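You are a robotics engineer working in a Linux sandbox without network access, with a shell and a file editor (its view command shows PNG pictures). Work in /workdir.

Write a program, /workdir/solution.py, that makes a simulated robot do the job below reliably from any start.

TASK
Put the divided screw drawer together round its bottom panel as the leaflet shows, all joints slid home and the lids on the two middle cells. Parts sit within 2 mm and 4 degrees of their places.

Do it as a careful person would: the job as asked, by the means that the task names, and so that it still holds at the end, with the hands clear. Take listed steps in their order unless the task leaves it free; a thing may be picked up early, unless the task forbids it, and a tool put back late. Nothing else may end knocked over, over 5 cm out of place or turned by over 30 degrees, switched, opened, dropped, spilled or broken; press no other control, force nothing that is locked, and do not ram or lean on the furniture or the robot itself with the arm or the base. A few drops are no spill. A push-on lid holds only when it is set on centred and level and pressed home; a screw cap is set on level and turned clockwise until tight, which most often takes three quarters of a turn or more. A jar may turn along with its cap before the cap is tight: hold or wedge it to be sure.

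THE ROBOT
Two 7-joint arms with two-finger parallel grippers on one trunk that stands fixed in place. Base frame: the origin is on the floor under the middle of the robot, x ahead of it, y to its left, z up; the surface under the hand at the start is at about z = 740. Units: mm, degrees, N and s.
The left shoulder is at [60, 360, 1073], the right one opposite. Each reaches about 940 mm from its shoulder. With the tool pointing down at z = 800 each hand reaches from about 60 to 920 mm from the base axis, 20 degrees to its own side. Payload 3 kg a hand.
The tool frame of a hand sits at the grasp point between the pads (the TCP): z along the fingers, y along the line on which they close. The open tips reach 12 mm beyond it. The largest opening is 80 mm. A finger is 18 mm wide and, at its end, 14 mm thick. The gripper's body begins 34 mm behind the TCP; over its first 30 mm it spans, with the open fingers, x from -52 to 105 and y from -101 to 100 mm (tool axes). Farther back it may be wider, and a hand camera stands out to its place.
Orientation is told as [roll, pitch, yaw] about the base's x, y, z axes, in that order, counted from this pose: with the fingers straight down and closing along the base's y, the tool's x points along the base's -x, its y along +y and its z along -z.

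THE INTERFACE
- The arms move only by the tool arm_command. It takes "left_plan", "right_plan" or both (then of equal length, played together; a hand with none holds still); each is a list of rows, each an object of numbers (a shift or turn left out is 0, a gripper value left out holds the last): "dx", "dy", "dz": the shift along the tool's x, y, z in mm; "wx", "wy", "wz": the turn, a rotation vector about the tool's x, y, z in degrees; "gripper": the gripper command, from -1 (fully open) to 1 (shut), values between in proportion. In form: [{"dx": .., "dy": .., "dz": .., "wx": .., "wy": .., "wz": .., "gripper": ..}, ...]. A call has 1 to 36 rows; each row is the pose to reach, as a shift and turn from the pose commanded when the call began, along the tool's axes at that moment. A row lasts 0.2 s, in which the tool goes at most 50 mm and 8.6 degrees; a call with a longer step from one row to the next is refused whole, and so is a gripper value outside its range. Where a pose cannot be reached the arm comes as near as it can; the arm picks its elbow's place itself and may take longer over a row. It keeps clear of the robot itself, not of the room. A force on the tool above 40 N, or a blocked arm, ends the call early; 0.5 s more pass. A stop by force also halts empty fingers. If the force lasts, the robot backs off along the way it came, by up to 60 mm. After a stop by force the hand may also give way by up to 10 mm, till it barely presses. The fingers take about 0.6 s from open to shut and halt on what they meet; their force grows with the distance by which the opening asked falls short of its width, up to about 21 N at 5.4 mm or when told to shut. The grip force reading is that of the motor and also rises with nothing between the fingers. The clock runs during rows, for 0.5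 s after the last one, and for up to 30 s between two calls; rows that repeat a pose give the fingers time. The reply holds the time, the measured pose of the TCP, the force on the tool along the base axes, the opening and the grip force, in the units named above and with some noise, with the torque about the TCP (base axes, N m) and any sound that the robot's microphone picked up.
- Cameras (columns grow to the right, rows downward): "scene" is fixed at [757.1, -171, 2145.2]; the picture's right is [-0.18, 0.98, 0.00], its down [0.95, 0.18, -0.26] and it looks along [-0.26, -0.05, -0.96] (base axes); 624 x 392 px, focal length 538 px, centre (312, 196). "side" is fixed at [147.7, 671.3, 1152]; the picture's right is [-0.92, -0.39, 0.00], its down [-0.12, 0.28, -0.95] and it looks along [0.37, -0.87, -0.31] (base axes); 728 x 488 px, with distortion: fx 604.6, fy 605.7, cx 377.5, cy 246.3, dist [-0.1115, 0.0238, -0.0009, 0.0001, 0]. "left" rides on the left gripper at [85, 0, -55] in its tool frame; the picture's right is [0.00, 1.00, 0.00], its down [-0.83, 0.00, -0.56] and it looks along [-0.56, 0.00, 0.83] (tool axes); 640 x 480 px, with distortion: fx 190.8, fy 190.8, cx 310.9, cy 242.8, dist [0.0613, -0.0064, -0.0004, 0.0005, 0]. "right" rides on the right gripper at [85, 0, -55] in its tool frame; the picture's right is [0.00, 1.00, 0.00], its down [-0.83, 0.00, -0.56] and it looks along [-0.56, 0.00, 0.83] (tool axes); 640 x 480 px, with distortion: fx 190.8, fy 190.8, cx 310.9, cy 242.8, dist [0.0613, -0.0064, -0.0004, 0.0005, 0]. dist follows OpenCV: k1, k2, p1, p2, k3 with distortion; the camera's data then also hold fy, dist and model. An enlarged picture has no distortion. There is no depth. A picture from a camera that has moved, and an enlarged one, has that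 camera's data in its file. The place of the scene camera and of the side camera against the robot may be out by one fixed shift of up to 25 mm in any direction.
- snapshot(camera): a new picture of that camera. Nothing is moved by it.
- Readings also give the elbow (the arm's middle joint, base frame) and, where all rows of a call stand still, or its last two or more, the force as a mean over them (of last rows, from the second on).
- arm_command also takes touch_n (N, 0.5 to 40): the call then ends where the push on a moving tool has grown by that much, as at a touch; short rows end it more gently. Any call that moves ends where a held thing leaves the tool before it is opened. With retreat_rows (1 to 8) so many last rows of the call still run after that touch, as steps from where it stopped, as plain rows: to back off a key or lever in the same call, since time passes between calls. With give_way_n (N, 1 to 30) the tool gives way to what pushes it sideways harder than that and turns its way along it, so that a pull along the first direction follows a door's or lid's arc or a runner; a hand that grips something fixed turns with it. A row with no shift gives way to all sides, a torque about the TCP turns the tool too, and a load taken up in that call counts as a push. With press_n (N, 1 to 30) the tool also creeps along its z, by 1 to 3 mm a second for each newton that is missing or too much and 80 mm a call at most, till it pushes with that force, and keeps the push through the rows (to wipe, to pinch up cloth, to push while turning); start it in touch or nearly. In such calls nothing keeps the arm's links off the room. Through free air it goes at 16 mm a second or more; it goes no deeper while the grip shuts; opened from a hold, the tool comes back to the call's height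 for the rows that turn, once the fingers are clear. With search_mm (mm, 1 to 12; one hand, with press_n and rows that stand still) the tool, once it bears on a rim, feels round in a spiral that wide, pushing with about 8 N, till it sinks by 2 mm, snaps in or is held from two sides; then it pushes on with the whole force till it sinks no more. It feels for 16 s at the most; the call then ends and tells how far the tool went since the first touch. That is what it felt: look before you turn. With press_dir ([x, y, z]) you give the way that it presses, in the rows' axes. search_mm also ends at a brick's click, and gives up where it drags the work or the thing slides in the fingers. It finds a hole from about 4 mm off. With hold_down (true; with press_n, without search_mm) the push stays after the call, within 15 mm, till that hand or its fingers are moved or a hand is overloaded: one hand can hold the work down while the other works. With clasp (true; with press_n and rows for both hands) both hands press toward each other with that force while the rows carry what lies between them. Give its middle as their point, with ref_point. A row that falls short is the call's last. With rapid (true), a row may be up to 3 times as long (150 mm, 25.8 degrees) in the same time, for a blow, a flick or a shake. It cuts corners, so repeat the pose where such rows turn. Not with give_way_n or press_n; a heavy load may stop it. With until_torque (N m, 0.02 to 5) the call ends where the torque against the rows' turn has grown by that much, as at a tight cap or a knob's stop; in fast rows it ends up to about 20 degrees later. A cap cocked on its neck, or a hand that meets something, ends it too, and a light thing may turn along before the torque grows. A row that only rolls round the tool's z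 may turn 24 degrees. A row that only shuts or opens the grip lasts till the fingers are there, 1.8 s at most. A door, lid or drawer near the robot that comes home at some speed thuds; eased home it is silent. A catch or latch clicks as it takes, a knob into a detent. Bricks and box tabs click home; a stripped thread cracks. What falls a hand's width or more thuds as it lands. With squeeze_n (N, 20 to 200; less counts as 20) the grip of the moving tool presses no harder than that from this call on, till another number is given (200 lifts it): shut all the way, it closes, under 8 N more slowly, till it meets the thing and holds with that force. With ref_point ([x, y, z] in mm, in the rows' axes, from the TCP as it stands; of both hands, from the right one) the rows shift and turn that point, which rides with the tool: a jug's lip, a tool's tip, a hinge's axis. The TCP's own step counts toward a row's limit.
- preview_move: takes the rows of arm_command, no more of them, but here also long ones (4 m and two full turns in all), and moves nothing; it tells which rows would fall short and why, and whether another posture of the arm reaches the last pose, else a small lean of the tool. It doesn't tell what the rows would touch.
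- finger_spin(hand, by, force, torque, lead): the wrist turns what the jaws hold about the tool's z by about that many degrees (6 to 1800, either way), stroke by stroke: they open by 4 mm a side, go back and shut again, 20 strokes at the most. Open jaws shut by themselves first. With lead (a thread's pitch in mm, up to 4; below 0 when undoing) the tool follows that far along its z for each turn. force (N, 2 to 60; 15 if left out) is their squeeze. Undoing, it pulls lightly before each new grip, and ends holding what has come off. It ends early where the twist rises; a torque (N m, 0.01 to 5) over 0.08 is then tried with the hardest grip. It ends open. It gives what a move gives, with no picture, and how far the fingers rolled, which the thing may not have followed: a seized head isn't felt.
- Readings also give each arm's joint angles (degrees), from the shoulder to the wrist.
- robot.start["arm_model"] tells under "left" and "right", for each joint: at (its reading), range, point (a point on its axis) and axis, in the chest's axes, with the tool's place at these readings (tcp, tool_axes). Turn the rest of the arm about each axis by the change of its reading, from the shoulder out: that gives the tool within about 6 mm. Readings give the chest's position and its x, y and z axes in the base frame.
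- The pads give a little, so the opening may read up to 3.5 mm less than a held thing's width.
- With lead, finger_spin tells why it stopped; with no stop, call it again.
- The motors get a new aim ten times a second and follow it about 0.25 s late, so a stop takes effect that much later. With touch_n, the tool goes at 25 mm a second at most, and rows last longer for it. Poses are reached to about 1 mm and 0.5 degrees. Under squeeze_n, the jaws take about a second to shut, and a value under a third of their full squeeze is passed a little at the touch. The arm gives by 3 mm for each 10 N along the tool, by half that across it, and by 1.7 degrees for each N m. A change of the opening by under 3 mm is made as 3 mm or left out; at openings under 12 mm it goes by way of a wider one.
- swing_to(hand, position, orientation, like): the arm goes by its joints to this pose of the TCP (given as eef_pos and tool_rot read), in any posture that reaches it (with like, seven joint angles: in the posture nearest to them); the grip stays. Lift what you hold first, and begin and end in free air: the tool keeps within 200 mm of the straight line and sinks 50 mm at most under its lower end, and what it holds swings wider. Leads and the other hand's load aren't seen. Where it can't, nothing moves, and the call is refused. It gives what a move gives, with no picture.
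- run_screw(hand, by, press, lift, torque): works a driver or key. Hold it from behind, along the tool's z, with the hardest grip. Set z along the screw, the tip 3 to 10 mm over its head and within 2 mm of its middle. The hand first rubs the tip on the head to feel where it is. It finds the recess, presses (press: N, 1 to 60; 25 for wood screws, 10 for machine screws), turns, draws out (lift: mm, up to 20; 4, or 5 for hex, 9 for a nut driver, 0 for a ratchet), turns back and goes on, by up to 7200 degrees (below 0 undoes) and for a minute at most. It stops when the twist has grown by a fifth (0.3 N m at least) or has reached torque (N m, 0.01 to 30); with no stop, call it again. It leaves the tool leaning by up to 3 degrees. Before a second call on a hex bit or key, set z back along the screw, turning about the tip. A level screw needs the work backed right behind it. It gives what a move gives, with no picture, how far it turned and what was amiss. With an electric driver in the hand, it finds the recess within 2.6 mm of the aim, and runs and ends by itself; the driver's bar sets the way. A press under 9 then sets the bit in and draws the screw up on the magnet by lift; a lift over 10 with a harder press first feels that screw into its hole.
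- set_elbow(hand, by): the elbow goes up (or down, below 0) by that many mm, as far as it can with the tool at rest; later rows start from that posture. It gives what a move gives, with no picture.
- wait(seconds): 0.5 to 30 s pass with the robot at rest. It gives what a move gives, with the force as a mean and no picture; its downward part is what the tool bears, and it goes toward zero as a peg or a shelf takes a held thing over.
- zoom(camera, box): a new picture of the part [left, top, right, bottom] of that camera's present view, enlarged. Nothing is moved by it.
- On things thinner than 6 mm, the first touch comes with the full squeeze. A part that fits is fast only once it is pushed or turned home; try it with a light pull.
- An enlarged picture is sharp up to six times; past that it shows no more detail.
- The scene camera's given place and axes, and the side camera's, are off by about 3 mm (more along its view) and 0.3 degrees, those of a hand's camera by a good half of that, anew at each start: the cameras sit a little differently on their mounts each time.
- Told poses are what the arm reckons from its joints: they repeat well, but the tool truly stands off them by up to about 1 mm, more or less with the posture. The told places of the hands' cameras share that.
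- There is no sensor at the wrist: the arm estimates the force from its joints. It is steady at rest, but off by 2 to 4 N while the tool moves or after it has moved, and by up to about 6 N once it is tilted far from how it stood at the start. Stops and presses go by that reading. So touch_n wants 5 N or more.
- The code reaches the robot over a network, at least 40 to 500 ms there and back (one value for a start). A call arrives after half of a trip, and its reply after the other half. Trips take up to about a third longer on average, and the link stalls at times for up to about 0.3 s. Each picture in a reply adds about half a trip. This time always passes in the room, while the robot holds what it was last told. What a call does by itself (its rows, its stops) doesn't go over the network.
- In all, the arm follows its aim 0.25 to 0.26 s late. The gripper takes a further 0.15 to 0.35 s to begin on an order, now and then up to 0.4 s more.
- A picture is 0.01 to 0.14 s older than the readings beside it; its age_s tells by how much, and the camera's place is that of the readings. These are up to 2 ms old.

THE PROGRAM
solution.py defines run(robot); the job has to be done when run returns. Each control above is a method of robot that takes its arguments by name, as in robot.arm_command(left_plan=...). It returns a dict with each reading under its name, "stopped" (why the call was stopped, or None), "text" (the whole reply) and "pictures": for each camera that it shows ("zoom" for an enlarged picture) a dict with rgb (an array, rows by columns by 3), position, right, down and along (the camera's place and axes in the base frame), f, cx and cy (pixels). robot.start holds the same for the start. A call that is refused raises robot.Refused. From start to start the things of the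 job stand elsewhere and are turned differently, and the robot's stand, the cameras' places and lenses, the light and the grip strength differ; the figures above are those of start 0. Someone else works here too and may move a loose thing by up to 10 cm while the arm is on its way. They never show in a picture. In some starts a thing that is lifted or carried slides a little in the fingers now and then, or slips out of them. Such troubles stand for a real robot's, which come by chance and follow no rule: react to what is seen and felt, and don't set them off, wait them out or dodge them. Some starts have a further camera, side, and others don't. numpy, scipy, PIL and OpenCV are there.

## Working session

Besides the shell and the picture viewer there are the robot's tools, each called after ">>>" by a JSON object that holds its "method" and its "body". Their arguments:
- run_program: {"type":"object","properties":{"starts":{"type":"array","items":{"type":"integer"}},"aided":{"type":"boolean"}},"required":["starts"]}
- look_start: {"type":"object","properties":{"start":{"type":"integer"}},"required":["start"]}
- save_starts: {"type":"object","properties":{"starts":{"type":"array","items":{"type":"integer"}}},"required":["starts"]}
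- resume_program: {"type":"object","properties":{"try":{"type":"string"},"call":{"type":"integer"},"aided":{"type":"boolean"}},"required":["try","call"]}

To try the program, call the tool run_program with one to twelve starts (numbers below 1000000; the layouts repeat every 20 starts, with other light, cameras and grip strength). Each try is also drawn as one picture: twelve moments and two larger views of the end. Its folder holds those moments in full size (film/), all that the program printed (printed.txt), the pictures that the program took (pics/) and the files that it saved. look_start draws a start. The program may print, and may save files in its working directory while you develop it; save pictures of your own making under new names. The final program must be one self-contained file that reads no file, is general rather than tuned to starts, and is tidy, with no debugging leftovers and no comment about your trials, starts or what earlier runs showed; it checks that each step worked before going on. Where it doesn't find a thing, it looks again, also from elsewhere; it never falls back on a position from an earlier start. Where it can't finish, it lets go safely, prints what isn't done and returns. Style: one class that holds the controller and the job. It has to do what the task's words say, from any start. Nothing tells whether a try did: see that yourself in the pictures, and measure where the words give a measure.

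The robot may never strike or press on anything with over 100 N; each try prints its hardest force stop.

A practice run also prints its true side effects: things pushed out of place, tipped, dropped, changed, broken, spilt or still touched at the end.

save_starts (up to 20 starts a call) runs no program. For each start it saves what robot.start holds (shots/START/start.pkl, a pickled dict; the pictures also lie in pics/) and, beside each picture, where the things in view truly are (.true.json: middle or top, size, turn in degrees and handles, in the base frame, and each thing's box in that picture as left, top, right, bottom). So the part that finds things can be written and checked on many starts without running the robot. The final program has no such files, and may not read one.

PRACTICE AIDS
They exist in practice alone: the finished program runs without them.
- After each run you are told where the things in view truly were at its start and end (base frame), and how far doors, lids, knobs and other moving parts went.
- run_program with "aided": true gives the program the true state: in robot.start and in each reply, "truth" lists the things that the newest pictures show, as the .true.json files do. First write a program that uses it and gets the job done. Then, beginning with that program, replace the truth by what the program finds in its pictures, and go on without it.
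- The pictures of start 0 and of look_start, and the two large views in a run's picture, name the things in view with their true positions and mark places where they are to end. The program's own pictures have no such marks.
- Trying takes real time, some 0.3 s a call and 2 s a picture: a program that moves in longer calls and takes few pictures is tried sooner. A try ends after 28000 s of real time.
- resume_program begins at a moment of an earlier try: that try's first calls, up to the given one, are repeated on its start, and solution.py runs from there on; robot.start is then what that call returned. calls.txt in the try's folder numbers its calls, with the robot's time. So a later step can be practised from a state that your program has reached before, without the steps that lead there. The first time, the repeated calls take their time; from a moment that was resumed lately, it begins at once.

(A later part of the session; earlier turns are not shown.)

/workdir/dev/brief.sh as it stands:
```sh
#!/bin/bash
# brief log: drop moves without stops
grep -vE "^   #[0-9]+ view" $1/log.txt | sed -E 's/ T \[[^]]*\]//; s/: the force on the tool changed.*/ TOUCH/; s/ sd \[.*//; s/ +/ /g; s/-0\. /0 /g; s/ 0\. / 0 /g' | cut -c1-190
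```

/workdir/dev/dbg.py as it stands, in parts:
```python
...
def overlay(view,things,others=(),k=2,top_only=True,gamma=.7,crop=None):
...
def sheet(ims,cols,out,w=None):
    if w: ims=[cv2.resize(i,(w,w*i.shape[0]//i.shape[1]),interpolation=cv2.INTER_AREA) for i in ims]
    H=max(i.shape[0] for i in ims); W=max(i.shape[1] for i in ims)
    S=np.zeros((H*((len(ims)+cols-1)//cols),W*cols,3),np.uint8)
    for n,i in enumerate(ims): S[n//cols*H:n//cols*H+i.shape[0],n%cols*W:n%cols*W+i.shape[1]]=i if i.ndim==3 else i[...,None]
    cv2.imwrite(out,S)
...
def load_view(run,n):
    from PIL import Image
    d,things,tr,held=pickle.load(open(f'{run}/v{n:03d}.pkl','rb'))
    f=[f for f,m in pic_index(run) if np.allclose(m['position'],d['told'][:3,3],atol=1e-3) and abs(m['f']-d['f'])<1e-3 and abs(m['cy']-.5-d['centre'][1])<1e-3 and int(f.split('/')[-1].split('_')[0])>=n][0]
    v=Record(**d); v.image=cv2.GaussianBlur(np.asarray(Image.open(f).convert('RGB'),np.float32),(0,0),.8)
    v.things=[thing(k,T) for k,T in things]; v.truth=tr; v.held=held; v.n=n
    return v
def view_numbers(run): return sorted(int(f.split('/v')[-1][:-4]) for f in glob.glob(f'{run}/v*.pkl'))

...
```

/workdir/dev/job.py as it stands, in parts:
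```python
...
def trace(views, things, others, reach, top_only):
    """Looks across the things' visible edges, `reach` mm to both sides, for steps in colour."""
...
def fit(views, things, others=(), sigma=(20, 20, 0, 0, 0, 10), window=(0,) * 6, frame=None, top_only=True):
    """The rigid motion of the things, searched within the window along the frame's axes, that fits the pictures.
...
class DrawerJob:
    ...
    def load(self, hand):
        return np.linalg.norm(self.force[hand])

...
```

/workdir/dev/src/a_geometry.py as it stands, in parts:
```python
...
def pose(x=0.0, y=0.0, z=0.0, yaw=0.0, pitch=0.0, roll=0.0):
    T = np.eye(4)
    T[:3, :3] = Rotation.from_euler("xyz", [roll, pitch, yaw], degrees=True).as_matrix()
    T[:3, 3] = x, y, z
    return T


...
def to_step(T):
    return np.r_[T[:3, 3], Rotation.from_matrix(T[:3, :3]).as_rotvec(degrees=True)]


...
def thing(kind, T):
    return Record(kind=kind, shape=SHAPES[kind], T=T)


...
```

```bash
cd /workdir; dev/brief.sh runs/018_start18 | awk '/===== short divider 2/{f=1} f' | head -90 | cut -c1-170
```

```text
===== short divider 2
 #218 arm_c l t324 [440.9, 80.6, 914.8] [-0.2, -0.3, -86.0] F [0.6, 0.4, 0.8] g 22.0 
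miss [ 0.05 -0.36 0.2 0.2 -0.3 0 ]
 #219 arm_c l t324 [441.3, 80.5, 913.5] [-0.3, -0.1, -86.0] F [0.6, 1.4, 1.5] g 22.0 
miss [-0.08 0.03 -0.5 0.3 -0.1 0 ]
fit ['short'] sup 0.92 n307 step [ 0.64 -0.33 0 0 0 -0.27]
 #221 arm_c l t326 [437.9, 122.5, 832.8] [-0.3, -0.1, -86.1] F [-0.6, 0.8, 0.7] g 22.0 
miss [ 0.19 -0.16 0.2 0.3 -0.1 -0.17]
 #222 arm_c l t329 [438.3, 122.3, 787.8] [-0.3, -0.1, -86.0] F [-0.1, 1.1, -0.2] g 22.0 {'touch_n': 12} 
miss [-0.03 0.23 0.2 0.3 -0.1 -0.27]
 #223 arm_c l t331 [438.4, 122.3, 787.8] [-0.3, -0.1, -86.5] F [-0.3, 0.9, 0.3] g 5.6 
miss [-0.01 0.34 0.16 0.28 -0.09 0.24]
 #224 arm_c l t332 [438.4, 122.5, 811.9] [-0.3, -0.1, -86.5] F [-0.6, 1.1, -0.6] g 5.6 
miss [ 0.19 0.29 0.03 0.26 -0.08 0.22]
 #225 arm_c l t334 [438.5, 122.3, 914.6] [-0.3, 0.0, -86.5] F [0.4, 1.1, -0.3] g 5.3 
miss [-0.04 0.33 0.4 0.24 0.03 0.19]
 #226 arm_c l t337 [530.5, -140.8, 914.2] [0.2, -0.3, -23.8] F [0.6, 1.4, -1.2] g 5.3 
miss [ 0.09 -0.15 0.8 -0.2 -0.2 -0.01]
 #227 arm_c l t338 [530.6, -140.5, 873.6] [0.1, -0.3, -23.9] F [-0.2, 1.3, 0.6] g 5.3 
miss [ 0.12 0.16 0.2 -0.1 -0.2 0.09]
fit ['short'] sup 0.70 n302 step [ 0.47 -1.43 0.06 0 -3.19 0.86]
in hand [ 0.52 -1.43 -0.14 0 -3.09 0.86]
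fit ['panel', 'front', 'side', 'side', 'back', 'short'] sup 0.89 n1547 step [-0.19 0.11 0.12 0 0 -0.01]
target (539.93 -144.58 769.00 | y-23.82 p0.00 r0.00) strain 0.04
 #230 arm_c l t341 [531.5, -139.8, 855.8] [0.2, 3.1, -23.1] F [0.0, 1.3, -1.0] g 5.3 
miss [ 0.14 -0.46 0.04 -0.19 0 0.14]
fit ['short'] sup 0.67 n278 step [-0.03 0.77 0.5 0 -0.18 -0.08]
in hand [ 0.48 -0.67 0.37 -0.01 -3.27 0.78]
fit ['panel', 'front', 'side', 'side', 'back', 'short'] sup 0.88 n1042 step [ 0 0.04 -0.27 0 0 -0.01]
fit ['back'] sup 0.91 n54 step [ 0.09 0.14 0 0 0 0.05]
fit ['front'] sup 0.87 n342 step [-0.13 0.01 0 0 0 -0.04]
target (539.95 -144.48 769.00 | y-23.85 p0.00 r0.00) strain 0.12
 #233 arm_c l t343 [531.0, -140.3, 855.1] [0.2, 3.2, -23.1] F [-0.7, 1.9, -0.2] g 5.3 
miss [ 0.39 -0.46 -0.24 -0.19 -0.07 0.04]
 #234 arm_c l t344 [532.1, -139.5, 854.8] [0.2, 3.1, -23.1] F [1.0, 0.9, 0.5] g 5.3 
miss [-0.22 0.6 0.03 -0.19 -0.17 0.04]
 #235 arm_c l t346 [531.2, -140.4, 854.8] [0.2, 3.2, -23.1] F [1.1, 1.8, -0.5] g 5.3 
miss [ 0.15 -0.38 0.05 -0.19 -0.07 0.04]
 #236 arm_c l t347 [531.9, -140.2, 855.0] [0.2, 3.1, -23.1] F [0.6, 2.1, -0.8] g 5.3 
miss [-0.39 0.01 -0.18 -0.19 -0.17 0.04]
 #237 arm_c l t348 [531.4, -140.4, 855.5] [0.2, 3.2, -23.1] F [-0.1, 0.7, 0.3] g 5.3 
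miss [-0.07 -0.35 -0.67 -0.19 -0.07 0.04]
 #238 arm_c l t350 [531.4, -139.7, 854.6] [0.2, 3.2, -23.1] F [1.2, 2.4, 0.7] g 5.3 
miss [ 0.15 0.26 0.25 -0.19 -0.07 0.04]
 #239 arm_c l t351 [531.4, -140.2, 854.5] [0.2, 3.2, -23.1] F [0.2, 1.9, -0.2] g 5.3 
miss [-0.03 -0.16 0.34 -0.19 -0.07 0.04]
aligned [ 0.01 -0.02 -0.42 0 -0.16 -0.23]
 #240 arm_c l t352 [531.8, -140.6, 849.7] [0.2, 3.3, -23.1] F [1.0, 1.6, 2.0] g 5.3 {'touch_n': 14} 
miss [-0.45 -0.35 -1.6 -0.17 0.03 0.04]
fit ['short'] sup 0.72 n247 step [ 3.85 -0.56 1.75 0 -1.53 0 ]
in hand [ 4.33 -1.22 2.12 -0.02 -4.8 0.78]
ENTRY short divider 2 [-2.38 -0.8 -5.98 -2.43 -0.95 -1.83]
 #243 arm_c l t356 [531.8, -140.4, 832.9] [0.2, 3.1, -23.1] F [0.0, 1.4, 1.5] g 5.3 {'touch_n': 10} stopped in row 10 (left hand) TOUCH
miss [-0.41 -0.14 -0.02 -0.16 -0.16 0.03]
fit ['short'] sup 0.59 n307 step [ 2.71 -0.57 -6.6 0 7.29 0.87]
in hand [ 7.29 -1.73 -5.04 0.06 2.49 1.66]
DOWN short divider 2 [ -9.64 -0.23 59.29 -10.42 -2.74 43.79] 51.62
 #246 arm_c l t358 [532.3, -140.4, 836.0] [0.2, 3.1, -23.1] F [-0.8, 2.2, 0.0] g 5.3 
miss [-0.64 0.13 -0.13 -0.14 -0.14 0.03]
 #247 arm_c l t360 [532.3, -140.8, 833.1] [0.2, 3.2, -23.1] F [0.6, 1.7, 2.1] g 5.3 {'touch_n': 12} stopped in row 5 (left hand) TOUCH
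miss [-0.58 -0.28 -0.03 -0.12 -0.02 0.03]
fit ['short'] sup 0.58 n314 step [-0.5 0.1 0.44 0 0.28 0.06]
in hand [ 6.76 -1.62 -4.64 0.07 2.77 1.72]
DOWN short divider 2 [-8.73 -0.2 59.55 -9.61 -2.89 43.01] 51.41
 #250 arm_c l t362 [531.8, -140.5, 835.9] [0.2, 3.1, -23.1] F [0.1, 1.4, 0.4] g 5.3 
miss [ 0.32 -0.04 0.23 -0.09 -0.11 0.02]
 #251 arm_c l t364 [531.9, -140.9, 833.2] [0.2, 3.1, -23.1] F [1.1, 1.5, 1.3] g 5.3 {'touch_n': 14} stopped in row 5 (left hand) TOUCH
miss [-0.04 -0.35 0 -0.08 -0.09 0.02]
fit ['short'] sup 0.58 n318 step [-0.06 -0.05 0.04 0 0.16 -0.19]
in hand [ 6.69 -1.69 -4.61 0.07 2.92 1.53]
DOWN short divider 2 [-9.02 -0.76 59.68 -9.92 -2.93 42.98] 51.46
 #254 arm_c l t366 [531.7, -140.0, 835.8] [0.2, 3.1, -23.1] F [0.2, 1.2, 0.5] g 5.3 
miss [ 0.5 0.6 0.43 -0.06 -0.07 0.01]
 #255 arm_c l t368 [532.0, -140.4, 833.2] [0.2, 3.1, -23.1] F [-0.2, 1.0, 3.2] g 5.3 {'touch_n': 16} stopped in row 6 (left hand) TOUCH
miss [-0.11 0.13 -0.01 -0.05 -0.06 0.01]
fit ['short'] sup 0.59 n310 step [-0.44 -0.37 0.13 0 -0.01 0.01]
in hand [ 6.25 -2.06 -4.48 0.07 2.91 1.55]
DOWN short divider 2 [-8.7 -0.6 59.51 -9.59 -2.81 42.84] 51.35
 #258 arm_c l t369 [531.8, -140.7, 835.5] [0.2, 3.1, -23.1] F [-0.2, 1.7, 0.1] g 5.3 
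miss [-0.02 -0.3 0.7 -0.04 -0.05 0.01]
 #259 arm_c l t372 [532.3, -140.3, 828.9] [0.1, 2.8, -23.0] F [-0.7, 0.5, 0.0] g 5.6 {'touch_n': 18} stopped in row 9 (left hand) TOUCH
miss [-0.29 0.37 -0.01 0.07 -0.34 -0.09]
fit ['short'] sup 0.50 n321 step [-1.46 -0.03 -3.17 0 5.92 0.05]
in hand [ 4.3 -2.08 -8.27 0.15 8.83 1.59]
DOWN short divider 2 [ -9.17 -0.58 66.19 -12.45 -2.66 34.15] 50.41
TROUBLE it does not slide home
```

```bash
cd /workdir/dev; cat > t6.py <<'E'
from dbg import *
run=sys.argv[1]; ns=[int(a) for a in sys.argv[2:]]
ims=[]
for n in ns:
    v=load_view(run,n)
    ths=v.things
    near=[t for t in ths if np.linalg.norm(t.T[:2,3]-v.tool[:2,3])<200]
    if v.held:
        for t in near:
            if t.kind==v.held[1] and np.linalg.norm(t.T[:3,3]-(v.tool@v.held[2])[:3,3])<60: t.T=v.tool@v.held[2]
    im=overlay(v,[] if '-' in __import__('os').environ.get('O','') else near,k=1.5 if 0 else 2,top_only=False)
    cv2.putText(im,str(n),(10,40),0,1.3,(0,255,255),2)
    ims.append(im)
sheet(ims,2,'/workdir/pics/a.png',900)
E
O=- python t6.py ../runs/018_start18 231 232 241 242
```

```text
(no output)
```

View /workdir/pics/a.png

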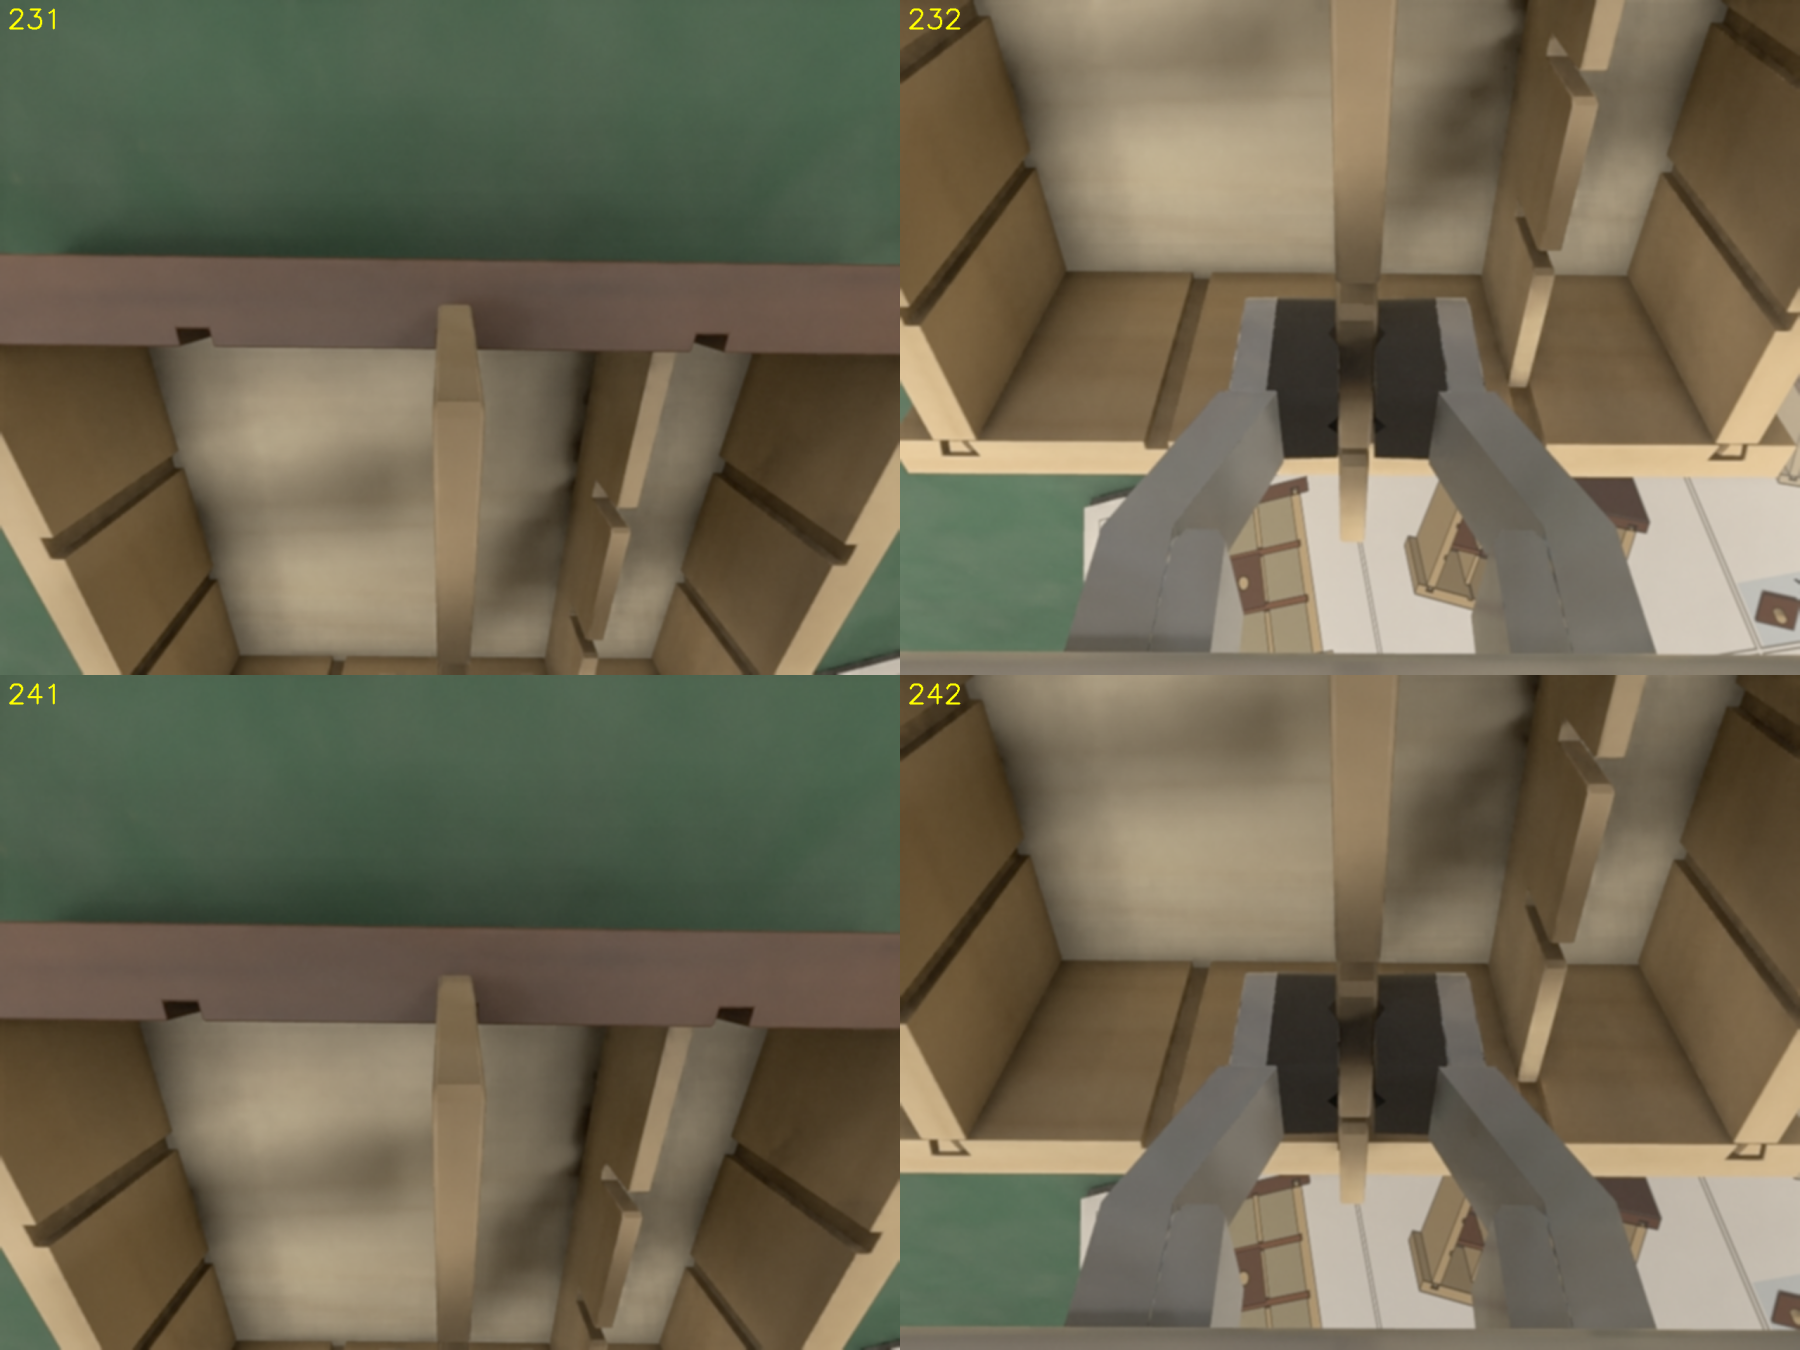

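```bash
cd /workdir/dev; cat > t7.py <<'E'
from dbg import *
run=sys.argv[1]; ns=[int(a) for a in sys.argv[2:]]
vs=[load_view(run,n) for n in ns]; v=vs[0]
h,kind,grip=v.held
part=min([t for t in v.things if t.kind==kind],key=lambda t:np.linalg.norm(t.T[:3,3]-(v.tool@grip)[:3,3]))
others=[t for t in v.things if t is not part]
part.T=v.tool@grip
ims=[]
for win,sig in (((8,0,8,0,5,0),(3,.7,3,0,2,.4)),((10,2,8,0,5,0),(3,.7,3,0,2,.4)),((0,)*6,(3,.7,3,0,2,.4))):
    r=fit(vs,[part],others,sigma=sig,window=win,frame=v.tool,top_only=False); print(r.support,r.seen,r.step)
    if not ims: ims=[overlay(w,[thing(kind,r.motion@part.T)],others,top_only=False) for w in vs]
for dx in range(-8,9,2):
    p=thing(kind,v.tool@pose(dx,-1)@grip)
    r=fit(vs,[p],others,sigma=(3,.7,3,0,2,.4),frame=v.tool,top_only=False); print(dx,'%.2f'%r.support,int(r.seen),r.step+[dx,-1,0,0,0,0])
sheet(ims,2,'/workdir/pics/a.png',1000)
E
python t7.py ../runs/018_start18 228 229
```

```text
0.7039376068460412 302.3753910206184 [ 0.47 -1.43  0.06 -0.   -3.19  0.86]
0.707029708930936 300.9961082163029 [ 0.48 -1.42  0.04 -0.   -3.19  0.86]
0.7714120533528048 329.40447947457176 [-0.45 -1.03  5.67  0.    2.3   0.53]
-8 0.66 321 [-6.88 -1.25  3.3   0.   -3.27  0.84]
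-6 0.71 308 [-3.79 -1.06  4.41  0.   -1.24  0.66]
-4 0.72 305 [-4.06 -1.31  2.38  0.   -3.84  0.95]
-2 0.72 306 [-4.04 -1.34  2.25 -0.   -3.85  0.95]
0 0.78 342 [-0.46 -1.07  5.78 -0.    2.37  0.57]
2 0.82 356 [ 0.62 -0.81  8.9   0.    3.05  0.32]
4 0.73 286 [ 1.49 -0.85  3.14 -0.   -2.86  0.33]
6 0.76 268 [ 2.15 -0.83  3.26 -0.   -3.69  0.31]
8 0.74 240 [ 4.6  -0.86  2.76 -0.   -4.88  0.4 ]
```

View /workdir/pics/a.png

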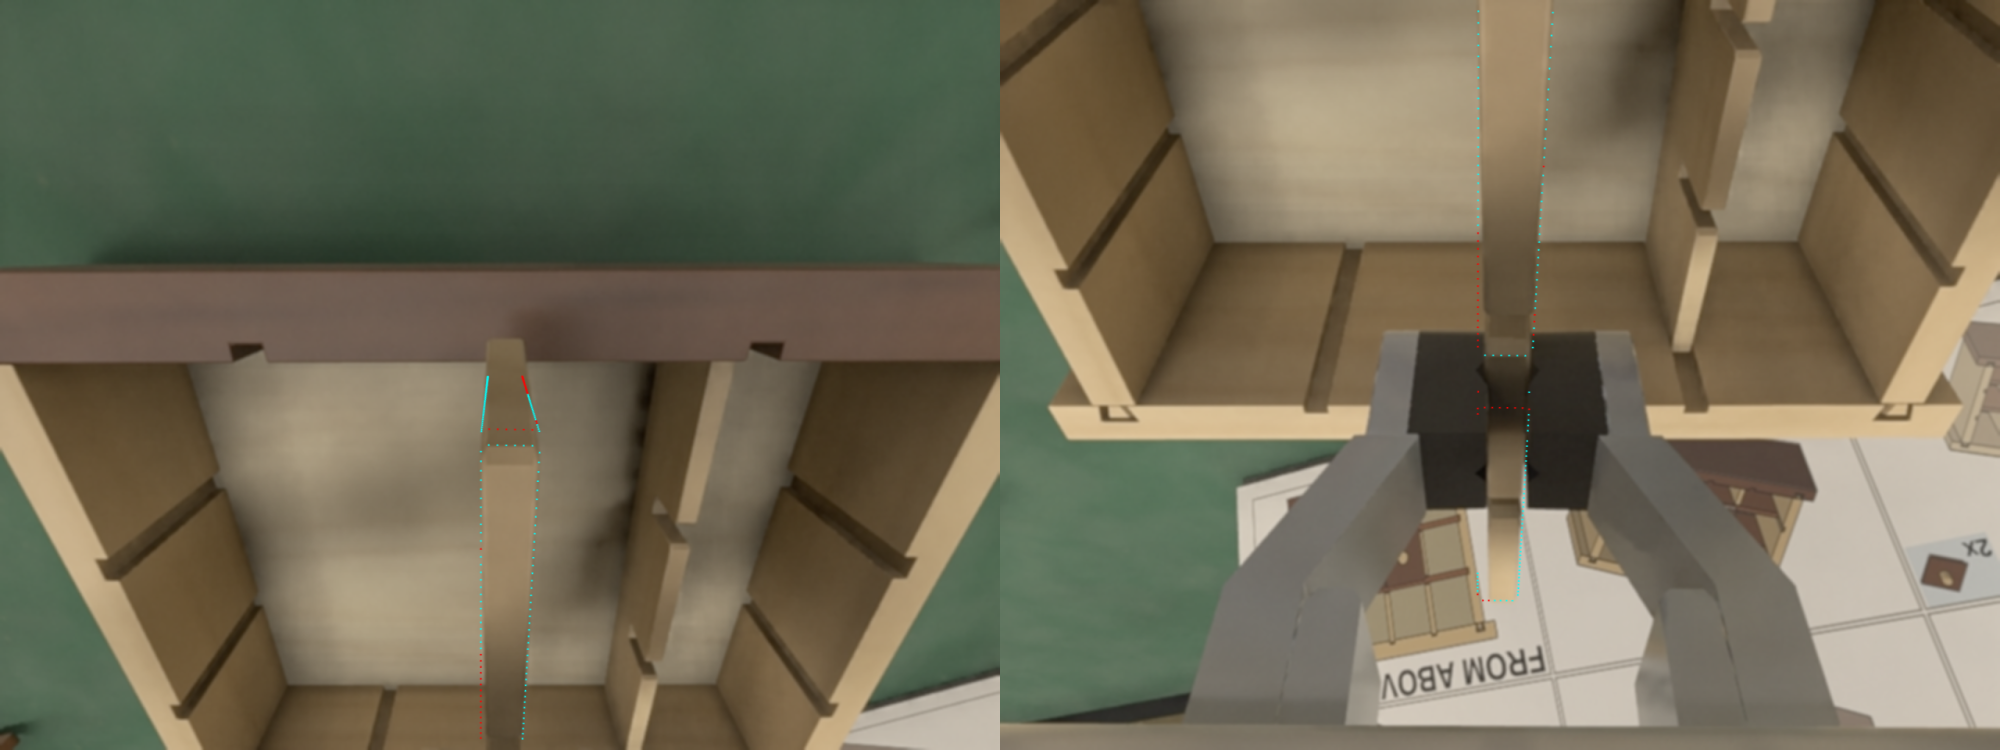

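```bash
cd /workdir; for r in runs/01[3-8]*; do echo $r $(ls $r/v*.pkl 2>/dev/null | wc -l); done; grep -h -B1 "^in hand" runs/017*/log.txt runs/018*/log.txt | grep -v '^--' | paste - - | sed -E 's/ sd \[[^]]*\]//; s/ +/ /g' | awk '{print $2,$4}' | sort | awk '{a[$1]=a[$1]" "$2} END{for(k in a) print k,a[k]}'; grep -h "^in hand" runs/01[3-8]*/log.txt | tr -d '[]' | awk '{ if ($3*$3>9 || $5*$5>9 || $7*$7>9) print }' | head -40
```

```text
runs/013_start18 95
runs/013_start5 85
runs/013_start7 99
runs/013_start9 0
runs/014_start5 0
runs/015_start15 0
runs/016_start15 0
runs/017_start18 10
runs/017_start19 10
runs/017_start5 10
runs/017_start7 10
runs/018_start18 82
runs/018_start5 98
['side']  0.71 0.72 0.72 0.78 0.79 0.79 0.79 0.80 0.80 0.83 0.83 0.85 0.86 0.86 0.86 0.88 0.89 0.90
['long']  0.86 0.87 0.88 0.89 0.89 0.89
['back']  0.90 0.91 0.91 0.91 0.91 0.91 0.91 0.92
['short']  0.50 0.58 0.58 0.59 0.59 0.67 0.70 0.72 0.84 0.86 0.86 0.86 0.86 0.86 0.86 0.86 0.86 0.86 0.87 0.87
['front']  0.86 0.86 0.88 0.88 0.88 0.89
in hand  0.66 -0.67  4.06  0.    2.04  0.01
in hand  0.76 -0.77  4.24  0.    2.04  0.06
in hand  0.27 -0.69  4.08  0.    1.83  0.08
in hand -0.56  0.08  0.33 -0.   -3.02  0.17
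in hand -0.52  0.   -0.24 -0.   -3.21  0.14
in hand -0.53  0.05 -0.13 -0.   -3.22  0.14
in hand  1.94 -0.29  0.67  0.01 -6.27 -0.21
in hand  1.95 -0.26  0.45  0.02 -6.35 -0.18
in hand  1.97 -0.2  -0.02  0.01 -6.35 -0.23
in hand  1.82 -0.12  0.28  0.01 -6.19 -0.28
in hand  1.28 -0.02  3.02 -0.01  2.97  0.08
in hand -0.65 -1.38 -0.16 -0.    4.66 -0.03
in hand -1.04 -1.36 -0.23 -0.01  4.72  0.07
in hand -0.71 -1.14 -0.26 -0.01  4.79  0.04
in hand -1.82 -1.2  -0.73 -0.    4.6   0.01
in hand  0.52 -1.43 -0.14 -0.   -3.09  0.86
in hand  0.48 -0.67  0.37 -0.01 -3.27  0.78
in hand  4.33 -1.22  2.12 -0.02 -4.8   0.78
in hand  7.29 -1.73 -5.04  0.06  2.49  1.66
in hand  6.76 -1.62 -4.64  0.07  2.77  1.72
in hand  6.69 -1.69 -4.61  0.07  2.92  1.53
in hand  6.25 -2.06 -4.48  0.07  2.91  1.55
in hand  4.3  -2.08 -8.27  0.15  8.83  1.59
in hand  5.07  0.82  0.95  0.   -0.12 -0.  
in hand  4.84  0.78  1.04  0.   -0.37  0.02
in hand  4.92  1.    1.58  0.   -0.06  0.01
```

```bash
cd /workdir/dev; cat > inhand.py <<'E'
from dbg import *
import time
def pairs(run):
    ns=view_numbers(run); out=[]
    for n in ns:
        if n+1 in ns:
            d,things,tr,held=pickle.load(open(f'{run}/v{n:03d}.pkl','rb'))
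            if held and pickle.load(open(f'{run}/v{n+1:03d}.pkl','rb'))[3]: out.append(n)
    return out
def case(run,n):
    vs=[load_view(run,n),load_view(run,n+1)]; v=vs[0]; h,kind,grip=v.held
    part=min([t for t in v.things if t.kind==kind],key=lambda t:np.linalg.norm(t.T[:3,3]-(v.tool@grip)[:3,3]))
    others=[t for t in v.things if t is not part]; part.T=v.tool@grip
    return vs,part,others
def cross_support(vs,part,others,tool):
    e=trace(vs,[part],others,2.0,False)
    w=np.hypot(.7*e.step,.15); tot=(e.strength*np.exp(-.5*(e.offset/w[:,None])**2)).sum(1); trust=tot/(tot+.06)
    c=np.abs(e.across@tool[:3,1])<.5
    return np.average(trust[c],weights=e.weight[c]),e.weight[c].sum(),np.average(trust[~c],weights=e.weight[~c])
if __name__=='__main__':
  for run in sys.argv[1:]:
    for n in pairs(run):
        vs,part,others=case(run,n); tool=vs[0].tool; t0=time.time()
        r=fit(vs,[part],others,sigma=(3,.7,3,0,2,.4),window=(3,0,4,0,3,0),frame=tool,top_only=False); part.T=r.motion@part.T
        print(run[-9:],n,part.kind,'z%d'%part.T[2,3],'%.2f'%r.support,r.step,np.array(cross_support(vs,part,others,tool)),'%.2fs'%(time.time()-t0))
E
OMP_NUM_THREADS=1 python inhand.py ../runs/018_start5 ../runs/018_start18 ../runs/013_start7 2>&1 | sed -E 's/ +/ /g' | cut -c1-110
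```

```text
18_start5 36 front z804 0.89 [ 0.92 0.7 -0.06 0. -0.41 -0. ] [ 0.87 15.3 0.89] 0.16s
18_start5 39 front z786 0.88 [ 0.19 -0.01 0.67 0. 0.13 -0.13] [ 0.87 15.3 0.88] 0.15s
18_start5 46 front z776 0.88 [ 0.03 0.18 -0.45 0. -0.13 0.07] [ 0.88 15.3 0.88] 0.15s
18_start5 71 side z869 0.71 [ 0.56 0.08 1.11 0. 1.07 -0.19] [ 0.55 30.8 0.73] 0.33s
18_start5 74 side z852 0.72 [ 0.22 -0.69 -0.22 -0. -0.04 0.16] [ 0.52 30.8 0.73] 0.22s
18_start5 81 side z835 0.72 [-0.32 0.22 -0.89 -0. -0.06 -0.05] [ 0.61 25.8 0.77] 0.21s
18_start5 85 side z775 0.86 [-0.23 0.02 0.01 -0. 0.16 0. ] [ 0.6 19.5 0.88] 0.16s
18_start5 109 side z869 0.79 [ 1.22 -0.52 0.54 0. 0.77 -0.17] [ 0.62 27.8 0.8 ] 0.21s
18_start5 112 side z851 0.79 [-0.62 -0.23 0.38 0. 0.08 0.07] [ 0.62 27.8 0.8 ] 0.22s
18_start5 119 side z834 0.80 [ 0.26 0.23 -0.18 0. -0.08 -0.08] [ 0.67 25.8 0.81] 0.21s
18_start5 124 side z775 0.89 [-0.55 -0.17 -0.61 -0. -0.5 -0. ] [ 0.63 19.5 0.91] 0.16s
18_start5 146 back z869 0.92 [ 1.69 0.88 1.36 -0. 0.09 -0.05] [ 0.85 13.6 0.92] 0.16s
18_start5 149 back z852 0.91 [-0.26 0.16 -1. 0. -0.04 -0.01] [ 0.87 13.6 0.92] 0.17s
18_start5 156 back z841 0.91 [-0.09 -0.26 -0.75 -0. -0.23 0. ] [ 0.87 13.6 0.92] 0.16s
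18_start5 160 back z775 0.91 [ 0.05 0.07 0.78 -0. 0.11 0.03] [ 0.89 13.6 0.91] 0.17s
18_start5 185 short z857 0.86 [-0.59 -0.82 -0.29 0. 0.03 0.11] [ 0.84 24.6 0.86] 0.16s
18_start5 188 short z839 0.86 [ 0.25 -0.01 0.81 0. 0.07 -0.02] [ 0.86 24.6 0.86] 0.16s
18_start5 196 short z830 0.86 [-0.01 0.23 -0.44 0. -0.07 -0.13] [ 0.81 24.6 0.86] 0.15s
18_start5 217 short z857 0.87 [-0.05 -0.45 0.12 0. 0.03 -0.07] [ 0.77 24.6 0.88] 0.16s
18_start5 220 short z838 0.86 [ 0.08 -0.49 0.22 0. -0.03 0.13] [ 0.75 24.6 0.87] 0.15s
18_start5 233 short z830 0.86 [-0.25 0.31 -0.06 0. 0.09 -0.13] [ 0.7 24.6 0.88] 0.16s
18_start5 256 short z856 0.86 [ 0.25 2.06 0.24 -0. -0.34 -0.08] [ 0.53 24.6 0.89] 0.16s
18_start5 259 short z840 0.86 [ 0.26 -0.13 -1.39 0. -1.73 0.01] [ 0.63 18.6 0.88] 0.16s
18_start5 271 short z830 0.86 [-0.02 0.15 0.17 0. 0.24 -0.08] [ 0.6 18.6 0.88] 0.17s
18_start5 292 long z855 0.89 [ 0.84 1.04 0.83 0. -0.7 -0.21] [0.55 8.4 0.9 ] 0.16s
18_start5 295 long z839 0.89 [ 0.7 0.15 0.79 -0. -1.54 0.09] [0.84 8.4 0.89] 0.16s
18_start5 303 long z830 0.89 [-0.19 -0.26 0.12 0. 0.65 0.06] [0.77 8.4 0.89] 0.17s
18_start5 324 long z854 0.84 [ 5.5 0.81 1.76 -0. 0.93 -0.01] [0.72 8.4 0.86] 0.17s
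18_start5 327 long z838 0.89 [-0.23 -0.04 0.07 0. -0.25 0.02] [0.86 8.4 0.89] 0.16s
18_start5 339 long z830 0.88 [ 0.08 0.22 0.57 0. 0.32 -0.01] [0.67 8.4 0.89] 0.16s
8_start18 36 front z804 0.88 [-0.09 0.25 -0.09 -0. 0.07 0.14] [ 0.85 15.3 0.88] 0.16s
8_start18 39 front z786 0.86 [-0.08 0.07 0.8 -0. 0.04 -0.05] [ 0.84 15.3 0.87] 0.17s
8_start18 47 front z776 0.86 [-0.14 0.19 -0.85 0. -0.03 -0.11] [ 0.84 15.3 0.86] 0.20s
8_start18 71 side z869 0.78 [ 1.03 -0.47 0.77 0. 0.77 -0.02] [ 0.53 30.8 0.8 ] 0.15s
8_start18 74 side z852 0.80 [ 0.35 -0.64 -0.36 0. -0.31 0.23] [ 0.65 30.8 0.81] 0.23s
8_start18 80 side z834 0.79 [-0.78 0.57 -0.77 -0. 0.17 -0.08] [ 0.63 25.8 0.8 ] 0.23s
8_start18 84 side z775 0.88 [-0.27 -0.17 0.58 0. -0.08 -0.04] [ 0.66 22.5 0.9 ] 0.15s
8_start18 108 side z867 0.83 [-0.44 -1.12 1.41 -0. 2.14 -0.17] [ 0.46 46.2 0.86] 0.20s
8_start18 111 side z851 0.83 [-0.36 -0.12 -0.28 0. 0.01 0.17] [ 0.46 46.2 0.86] 0.21s
8_start18 120 side z836 0.86 [ 0.13 -0.13 -0.5 0. 2.42 -0.03] [ 0.51 49.2 0.89] 0.20s
8_start18 124 side z851 0.85 [-0.39 0.02 -0.08 0. 0.06 0.09] [ 0.45 53.2 0.89] 0.22s
8_start18 130 side z834 0.86 [ 0.34 0.22 -0.02 -0. 0.06 -0.02] [ 0.59 40.2 0.88] 0.20s
8_start18 135 side z775 0.90 [-1.11 -0.06 -0.48 -0. -0.18 -0.04] [ 0.92 21.9 0.9 ] 0.15s
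8_start18 157 back z869 0.91 [0.24 0.01 0.95 0. 0.19 0.09] [ 0.86 15.3 0.91] 0.15s
8_start18 160 back z852 0.91 [-0.26 0.04 -0.91 0. -0.03 -0.09] [ 0.86 15.3 0.92] 0.15s
8_start18 171 back z840 0.91 [-0.37 0.01 0. 0. 0.06 0.09] [ 0.84 15.3 0.92] 0.15s
8_start18 175 back z776 0.90 [ 0.02 0.2 0.08 -0. -0.07 -0.01] [ 0.85 15.3 0.9 ] 0.14s
8_start18 200 short z856 0.86 [ 0.39 -0.44 0.24 0. -0.21 0.12] [ 0.81 24.6 0.87] 0.12s
8_start18 203 short z838 0.86 [-0.3 -0.13 0.46 0. 0.05 -0.06] [ 0.82 28.8 0.87] 0.13s
8_start18 207 short z831 0.87 [ 0.29 0.17 -0.53 0. -0.04 -0.04] [ 0.81 24.6 0.87] 0.14s
8_start18 228 short z854 0.71 [-0.64 -1.22 2.41 0. -0.08 0.65] [ 0.56 26.8 0.71] 0.14s
8_start18 231 short z838 0.67 [-0.03 0.77 0.5 -0. -0.18 -0.08] [ 0.52 24.6 0.68] 0.14s
8_start18 241 short z831 0.72 [ 3.85 -0.56 1.75 -0. -1.53 -0. ] [ 0.3 25. 0.76] 0.14s
8_start18 244 short z820 0.59 [ 2.71 -0.57 -6.6 -0. 7.29 0.87] [ 0.41 24.6 0.61] 0.14s
8_start18 248 short z820 0.58 [-0.5 0.1 0.44 -0. 0.28 0.06] [ 0.42 24.6 0.59] 0.15s
8_start18 252 short z820 0.58 [-0.06 -0.05 0.04 0. 0.16 -0.19] [ 0.38 24.6 0.59] 0.15s
8_start18 256 short z820 0.59 [-0.44 -0.37 0.13 -0. -0.01 0.01] [ 0.42 24.6 0.6 ] 0.14s
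8_start18 260 short z818 0.50 [-1.46 -0.03 -3.17 -0. 5.92 0.05] [ 0.2 30.6 0.53] 0.15s
13_start7 35 front z804 0.87 [ 0.9 1.25 0.15 -0. 0.07 -0.1 ] [ 0.89 13.6 0.86] 0.15s
13_start7 38 front z786 0.88 [ 0.03 0.13 1.13 -0. -0.04 -0.09] [ 0.88 13.6 0.88] 0.15s
13_start7 45 front z775 0.88 [-0.13 -0.32 -0.75 -0. 0.02 -0.02] [ 0.88 13.6 0.88] 0.15s
13_start7 63 side z870 0.73 [ 1.49 -0.18 0.31 -0. 0.61 -0.4 ] [ 0.63 27.8 0.74] 0.19s
13_start7 66 side z852 0.74 [ 0.21 0.05 -0.5 -0. 0.05 0.06] [ 0.62 27.8 0.75] 0.19s
13_start7 76 side z837 0.88 [-0.08 -0.17 0.26 0. -6.9 0.14] [ 0.87 21.8 0.88] 0.19s
13_start7 80 side z852 0.89 [ 0.01 0.03 -0.22 -0. -0.08 0.03] [ 0.77 21.8 0.89] 0.12s
13_start7 89 side z835 0.89 [ 0.02 0.07 -0.47 0. -0. -0.05] [ 0.89 21.8 0.89] 0.19s
13_start7 94 side z775 0.88 [-0.15 0.08 0.3 0. 0.17 -0.05] [ 0.88 20.2 0.88] 0.20s
13_start7 116 side z867 0.69 [ 0.48 -0.04 2.49 0. 2.67 0.1 ] [ 0.42 32.9 0.71] 0.15s
13_start7 119 side z854 0.72 [ 0.31 -0.13 -1.81 0. -1.82 0.15] [ 0.64 27.8 0.74] 0.20s
13_start7 124 side z832 0.70 [ 0.08 -0.16 1.28 0. 1.4 -0.01] [ 0.44 30.8 0.72] 0.22s
13_start7 129 side z776 0.79 [-0.08 -0.04 -1.56 -0. -1.32 0.04] [ 0.68 26.2 0.8 ] 0.22s
13_start7 150 back z869 0.91 [ 0.29 1.3 0.51 0. 0.16 -0.21] [ 0.89 15.3 0.91] 0.16s
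13_start7 153 back z852 0.92 [ 0.78 -0.59 -0.14 -0. -0.05 0.06] [ 0.88 15.3 0.92] 0.15s
13_start7 159 back z840 0.92 [-0.16 0.32 -0.15 -0. -0.02 0.02] [ 0.88 15.3 0.92] 0.15s
13_start7 164 back z775 0.89 [-0.37 0.29 0.09 0. -0.07 -0.02] [ 0.89 15.3 0.89] 0.09s
13_start7 186 short z856 0.91 [-1.28 0.3 0.11 0. -1.06 0.29] [ 0.88 24.6 0.91] 0.08s
13_start7 189 short z838 0.91 [ 0.3 -0.07 -0.1 -0. 1.07 -0. ] [ 0.89 24.6 0.91] 0.08s
13_start7 197 short z830 0.91 [ 0.06 0.05 0.56 0. 0.11 -0.03] [ 0.9 24.6 0.91] 0.09s
13_start7 200 short z768 0.92 [-0.25 -0.16 0.04 -0. 0.08 0.03] [ 0.86 16.2 0.93] 0.10s
13_start7 217 short z857 0.91 [-1.43 0.22 0.01 0. -0.98 0.13] [ 0.88 24.6 0.91] 0.08s
13_start7 220 short z839 0.91 [ 0.28 0.2 -0.17 -0. -0.05 0.11] [ 0.87 24.6 0.91] 0.14s
13_start7 226 short z830 0.91 [-0.28 -0.4 0.11 -0. 0.15 0.01] [ 0.89 24.6 0.91] 0.14s
13_start7 229 short z768 0.92 [-0.09 0.03 -0.06 0. 0.04 0. ] [ 0.85 16.2 0.93] 0.12s
13_start7 246 short z856 0.92 [ 0.19 -0.36 0.5 0. -0.05 0.21] [ 0.89 24.6 0.92] 0.14s
13_start7 249 short z838 0.90 [-0.22 0.03 -0.24 0. 0.01 0. ] [ 0.89 24.6 0.9 ] 0.14s
13_start7 254 short z831 0.91 [ 0.3 0.18 0.11 -0. 0.01 -0. ] [ 0.88 24.6 0.91] 0.14s
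13_start7 257 short z768 0.93 [-0.35 -0.1 -0.05 -0. -0.01 0.03] [ 0.91 16.2 0.93] 0.06s
13_start7 276 long z858 0.86 [-0.19 0.94 0.03 0. -1.43 -0.12] [0.58 8.4 0.87] 0.07s
13_start7 279 long z837 0.86 [-2.23 0.13 0.18 -0. 0.86 -0.26] [0.61 8.4 0.87] 0.08s
13_start7 285 long z829 0.87 [ 0.08 0.02 0.56 0. 0.36 -0.01] [0.58 8.4 0.88] 0.08s
Traceback (most recent call last):
 File "/workdir/dev/inhand.py", line 25, in <module>
 print(run[-9:],n,part.kind,'z%d'%part.T[2,3],'%.2f'%r.support,r.step,np.array(cross_support(vs,part,others,to
 ~~~~~~~~~~~~~^^^^^^^^^^^^^^^^^^^^^
 File "/workdir/dev/inhand.py", line 19, in cross_support
 return np.average(trust[c],weights=e.weight[c]),e.weight[c].sum(),np.average(trust[~c],weights=e.weight[~c])
 ~~~~~~~~~~^^^^^^^^^^^^^^^^^^^^^^^^^^^^^^
ZeroDivisionError: Weights sum to zero, can't be normalized
```

```bash
cd /workdir/dev; cat > t8.py <<'E'
from inhand import *
S=(3,.7,3,0,2,.4)
for run,n in (('018_start18',228),('018_start18',231),('018_start5',256),('018_start5',324),('018_start5',71),('013_start7',116),('013_start7',276)):
    vs,part,others=case('../runs/'+run,n); tool=vs[0].tool; t0=time.time(); R=[]
    for dx,dz,p in product((-5,0,5),(0,5,10),(-6,0,6)):
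        q=thing(part.kind,tool@pose(dx,0,dz,0,p)@inv(tool)@part.T)
        r=fit(vs,[q],others,sigma=(9,1,9,0,6,.4),window=(3,1.5,3,0,3,0),frame=tool,top_only=False); q.T=r.motion@q.T
        try: c=cross_support(vs,q,others,tool)
        except: continue
        R.append((c[0]+2*c[2],r.support,c,to_step(inv(tool)@q.T@inv(part.T)@tool)))
    R.sort(key=lambda r:-r[0]); print(run,n,part.kind,'%.1fs'%(time.time()-t0))
    for r in R[:7]: print('  %.2f %.2f'%r[:2],np.array(r[2]),r[3])
E
OMP_NUM_THREADS=1 python t8.py | sed -E 's/ +/ /g'
```

```text
018_start18 228 short 9.2s
 2.56 0.87 [ 0.8 39.1 0.88] [-0.01 -0.66 10.7 -0.01 6.31 0.15]
 2.56 0.87 [ 0.8 39.1 0.88] [-0.02 -0.66 10.71 -0.01 6.31 0.15]
 2.56 0.87 [ 0.8 39.1 0.88] [-0.02 -0.66 10.71 -0.01 6.31 0.15]
 2.56 0.87 [ 0.8 39.1 0.88] [-0.01 -0.66 10.71 -0.01 6.31 0.15]
 2.30 0.84 [ 0.56 39.1 0.87] [ 0.07 -0.69 10.15 -0.01 5.81 0.17]
 2.21 0.82 [ 0.52 27.1 0.85] [ 0.61 -0.79 8.85 0. 3.12 0.31]
 2.21 0.82 [ 0.52 27.1 0.85] [ 0.61 -0.79 8.86 -0. 3.12 0.31]
018_start18 231 short 5.9s
 2.29 0.83 [ 0.59 28.8 0.85] [ 0.27 1.42 9.22 0.03 6.39 -0.65]
 2.29 0.83 [ 0.59 28.8 0.85] [ 0.28 1.41 9.22 0.03 6.4 -0.65]
 2.01 0.71 [ 0.55 23.9 0.73] [-2.82 0.87 2.14 -0. -1.54 -0.01]
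 1.97 0.76 [ 0.36 27. 0.8 ] [ 2.12 1.26 3.93 0. -0.8 -0.44]
 1.96 0.74 [ 0.45 28.8 0.75] [-0.06 1.09 3.6 -0.02 1.55 -0.33]
 1.96 0.73 [ 0.46 22.8 0.75] [-1.73 0.91 2.65 0. -3.26 0.08]
 1.95 0.75 [ 0.35 27. 0.8 ] [ 2.04 1.23 4.02 -0.03 -0.89 -0.41]
018_start5 256 short 5.6s
 2.37 0.87 [ 0.58 18.6 0.89] [ 0.34 2.08 -0.07 -0.01 -0.81 -0.11]
 2.31 0.86 [ 0.53 24.6 0.89] [ 0.32 2.07 0.18 -0.01 -0.34 -0.09]
 2.30 0.86 [ 0.52 24.6 0.89] [ 0.25 2.07 0.22 -0. -0.39 -0.09]
 2.30 0.86 [ 0.52 24.6 0.89] [ 0.29 2.07 0.19 -0. -0.38 -0.09]
 2.30 0.84 [ 0.52 24.6 0.89] [ 0.38 2.06 0.29 0. -0.36 -0.08]
 2.17 0.84 [ 0.4 24.6 0.89] [-0.36 2.02 1.15 0. 1.21 -0.04]
 2.17 0.84 [ 0.39 24.6 0.89] [-0.5 2.02 1.2 0. 1.04 -0.03]
018_start5 324 long 2.6s
 2.55 0.87 [0.81 8.4 0.87] [ 5.48 0.82 1.27 0. -0.11 -0.02]
 2.55 0.87 [0.82 8.4 0.87] [ 5.42 0.83 1.21 0. -0.29 -0.04]
 2.55 0.84 [0.81 8.4 0.87] [ 5.56 0.83 1.46 -0.01 0.09 -0.04]
 2.55 0.86 [0.82 8.4 0.87] [ 5.37 0.84 1.23 0.01 -0.33 -0.06]
 2.55 0.87 [0.81 8.4 0.87] [ 5.4 0.83 1.27 0. -0.33 -0.04]
 2.55 0.86 [0.81 8.4 0.87] [ 5.42 0.82 1.07 0. -0.49 -0.02]
 2.55 0.87 [0.81 8.4 0.87] [ 5.44 0.83 1.17 0. -0.33 -0.02]
018_start5 71 side 11.4s
 2.00 0.71 [ 0.54 30.8 0.73] [ 0.56 0.08 1.12 -0.01 1.07 -0.19]
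 2.00 0.71 [ 0.54 30.8 0.73] [ 0.56 0.08 1.13 -0.01 1.08 -0.19]
 2.00 0.71 [ 0.54 30.8 0.73] [ 0.56 0.08 1.14 0. 1.1 -0.19]
 1.99 0.71 [ 0.54 30.8 0.73] [ 0.56 0.08 1.14 -0.01 1.09 -0.19]
 1.99 0.71 [ 0.54 30.8 0.73] [ 0.56 0.08 1.15 0.01 1.11 -0.19]
 1.99 0.71 [ 0.54 30.8 0.73] [ 0.57 0.08 1.15 0.01 1.11 -0.19]
 1.99 0.71 [ 0.54 30.8 0.73] [ 0.56 0.08 1.16 0.01 1.12 -0.19]
013_start7 116 side 10.0s
 2.09 0.73 [ 0.61 27.8 0.74] [ 0.07 -0.15 0.74 0.01 0.79 0.24]
 2.08 0.73 [ 0.61 27.8 0.74] [ 0.08 -0.16 0.77 -0.01 0.83 0.25]
 2.05 0.72 [ 0.58 27.8 0.74] [ 0.07 -0.15 0.92 -0.01 0.9 0.24]
 2.05 0.72 [ 0.58 27.8 0.73] [ 0.07 -0.14 0.91 0.01 0.88 0.23]
 1.97 0.72 [ 0.5 30.8 0.73] [ 0.07 -0.15 1.06 -0.01 0.98 0.24]
 1.96 0.71 [ 0.49 30.8 0.73] [ 0.06 -0.15 1.21 -0.01 1.07 0.24]
 1.96 0.71 [ 0.49 30.8 0.73] [ 0.06 -0.14 1.21 0.01 1.07 0.23]
013_start7 276 long 2.7s
 2.36 0.87 [0.62 8.4 0.87] [-0.1 0.93 -0.49 -0.01 -1.71 -0.12]
 2.35 0.86 [0.61 8.4 0.87] [-0.06 0.94 -0.13 -0.01 -1.29 -0.14]
 2.35 0.86 [0.61 8.4 0.87] [-0.19 0.95 0.1 -0.01 -1.42 -0.14]
 2.35 0.86 [0.61 8.4 0.87] [-0.2 0.94 -0.07 0.01 -1.58 -0.13]
 2.34 0.86 [0.61 8.4 0.87] [-0.2 0.95 -0.15 -0.01 -1.67 -0.13]
 2.34 0.87 [0.61 8.4 0.87] [-0.16 0.94 -0.35 -0.01 -1.67 -0.12]
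 2.34 0.86 [0.61 8.4 0.87] [-0.2 0.94 -0.15 0.01 -1.62 -0.12]
```

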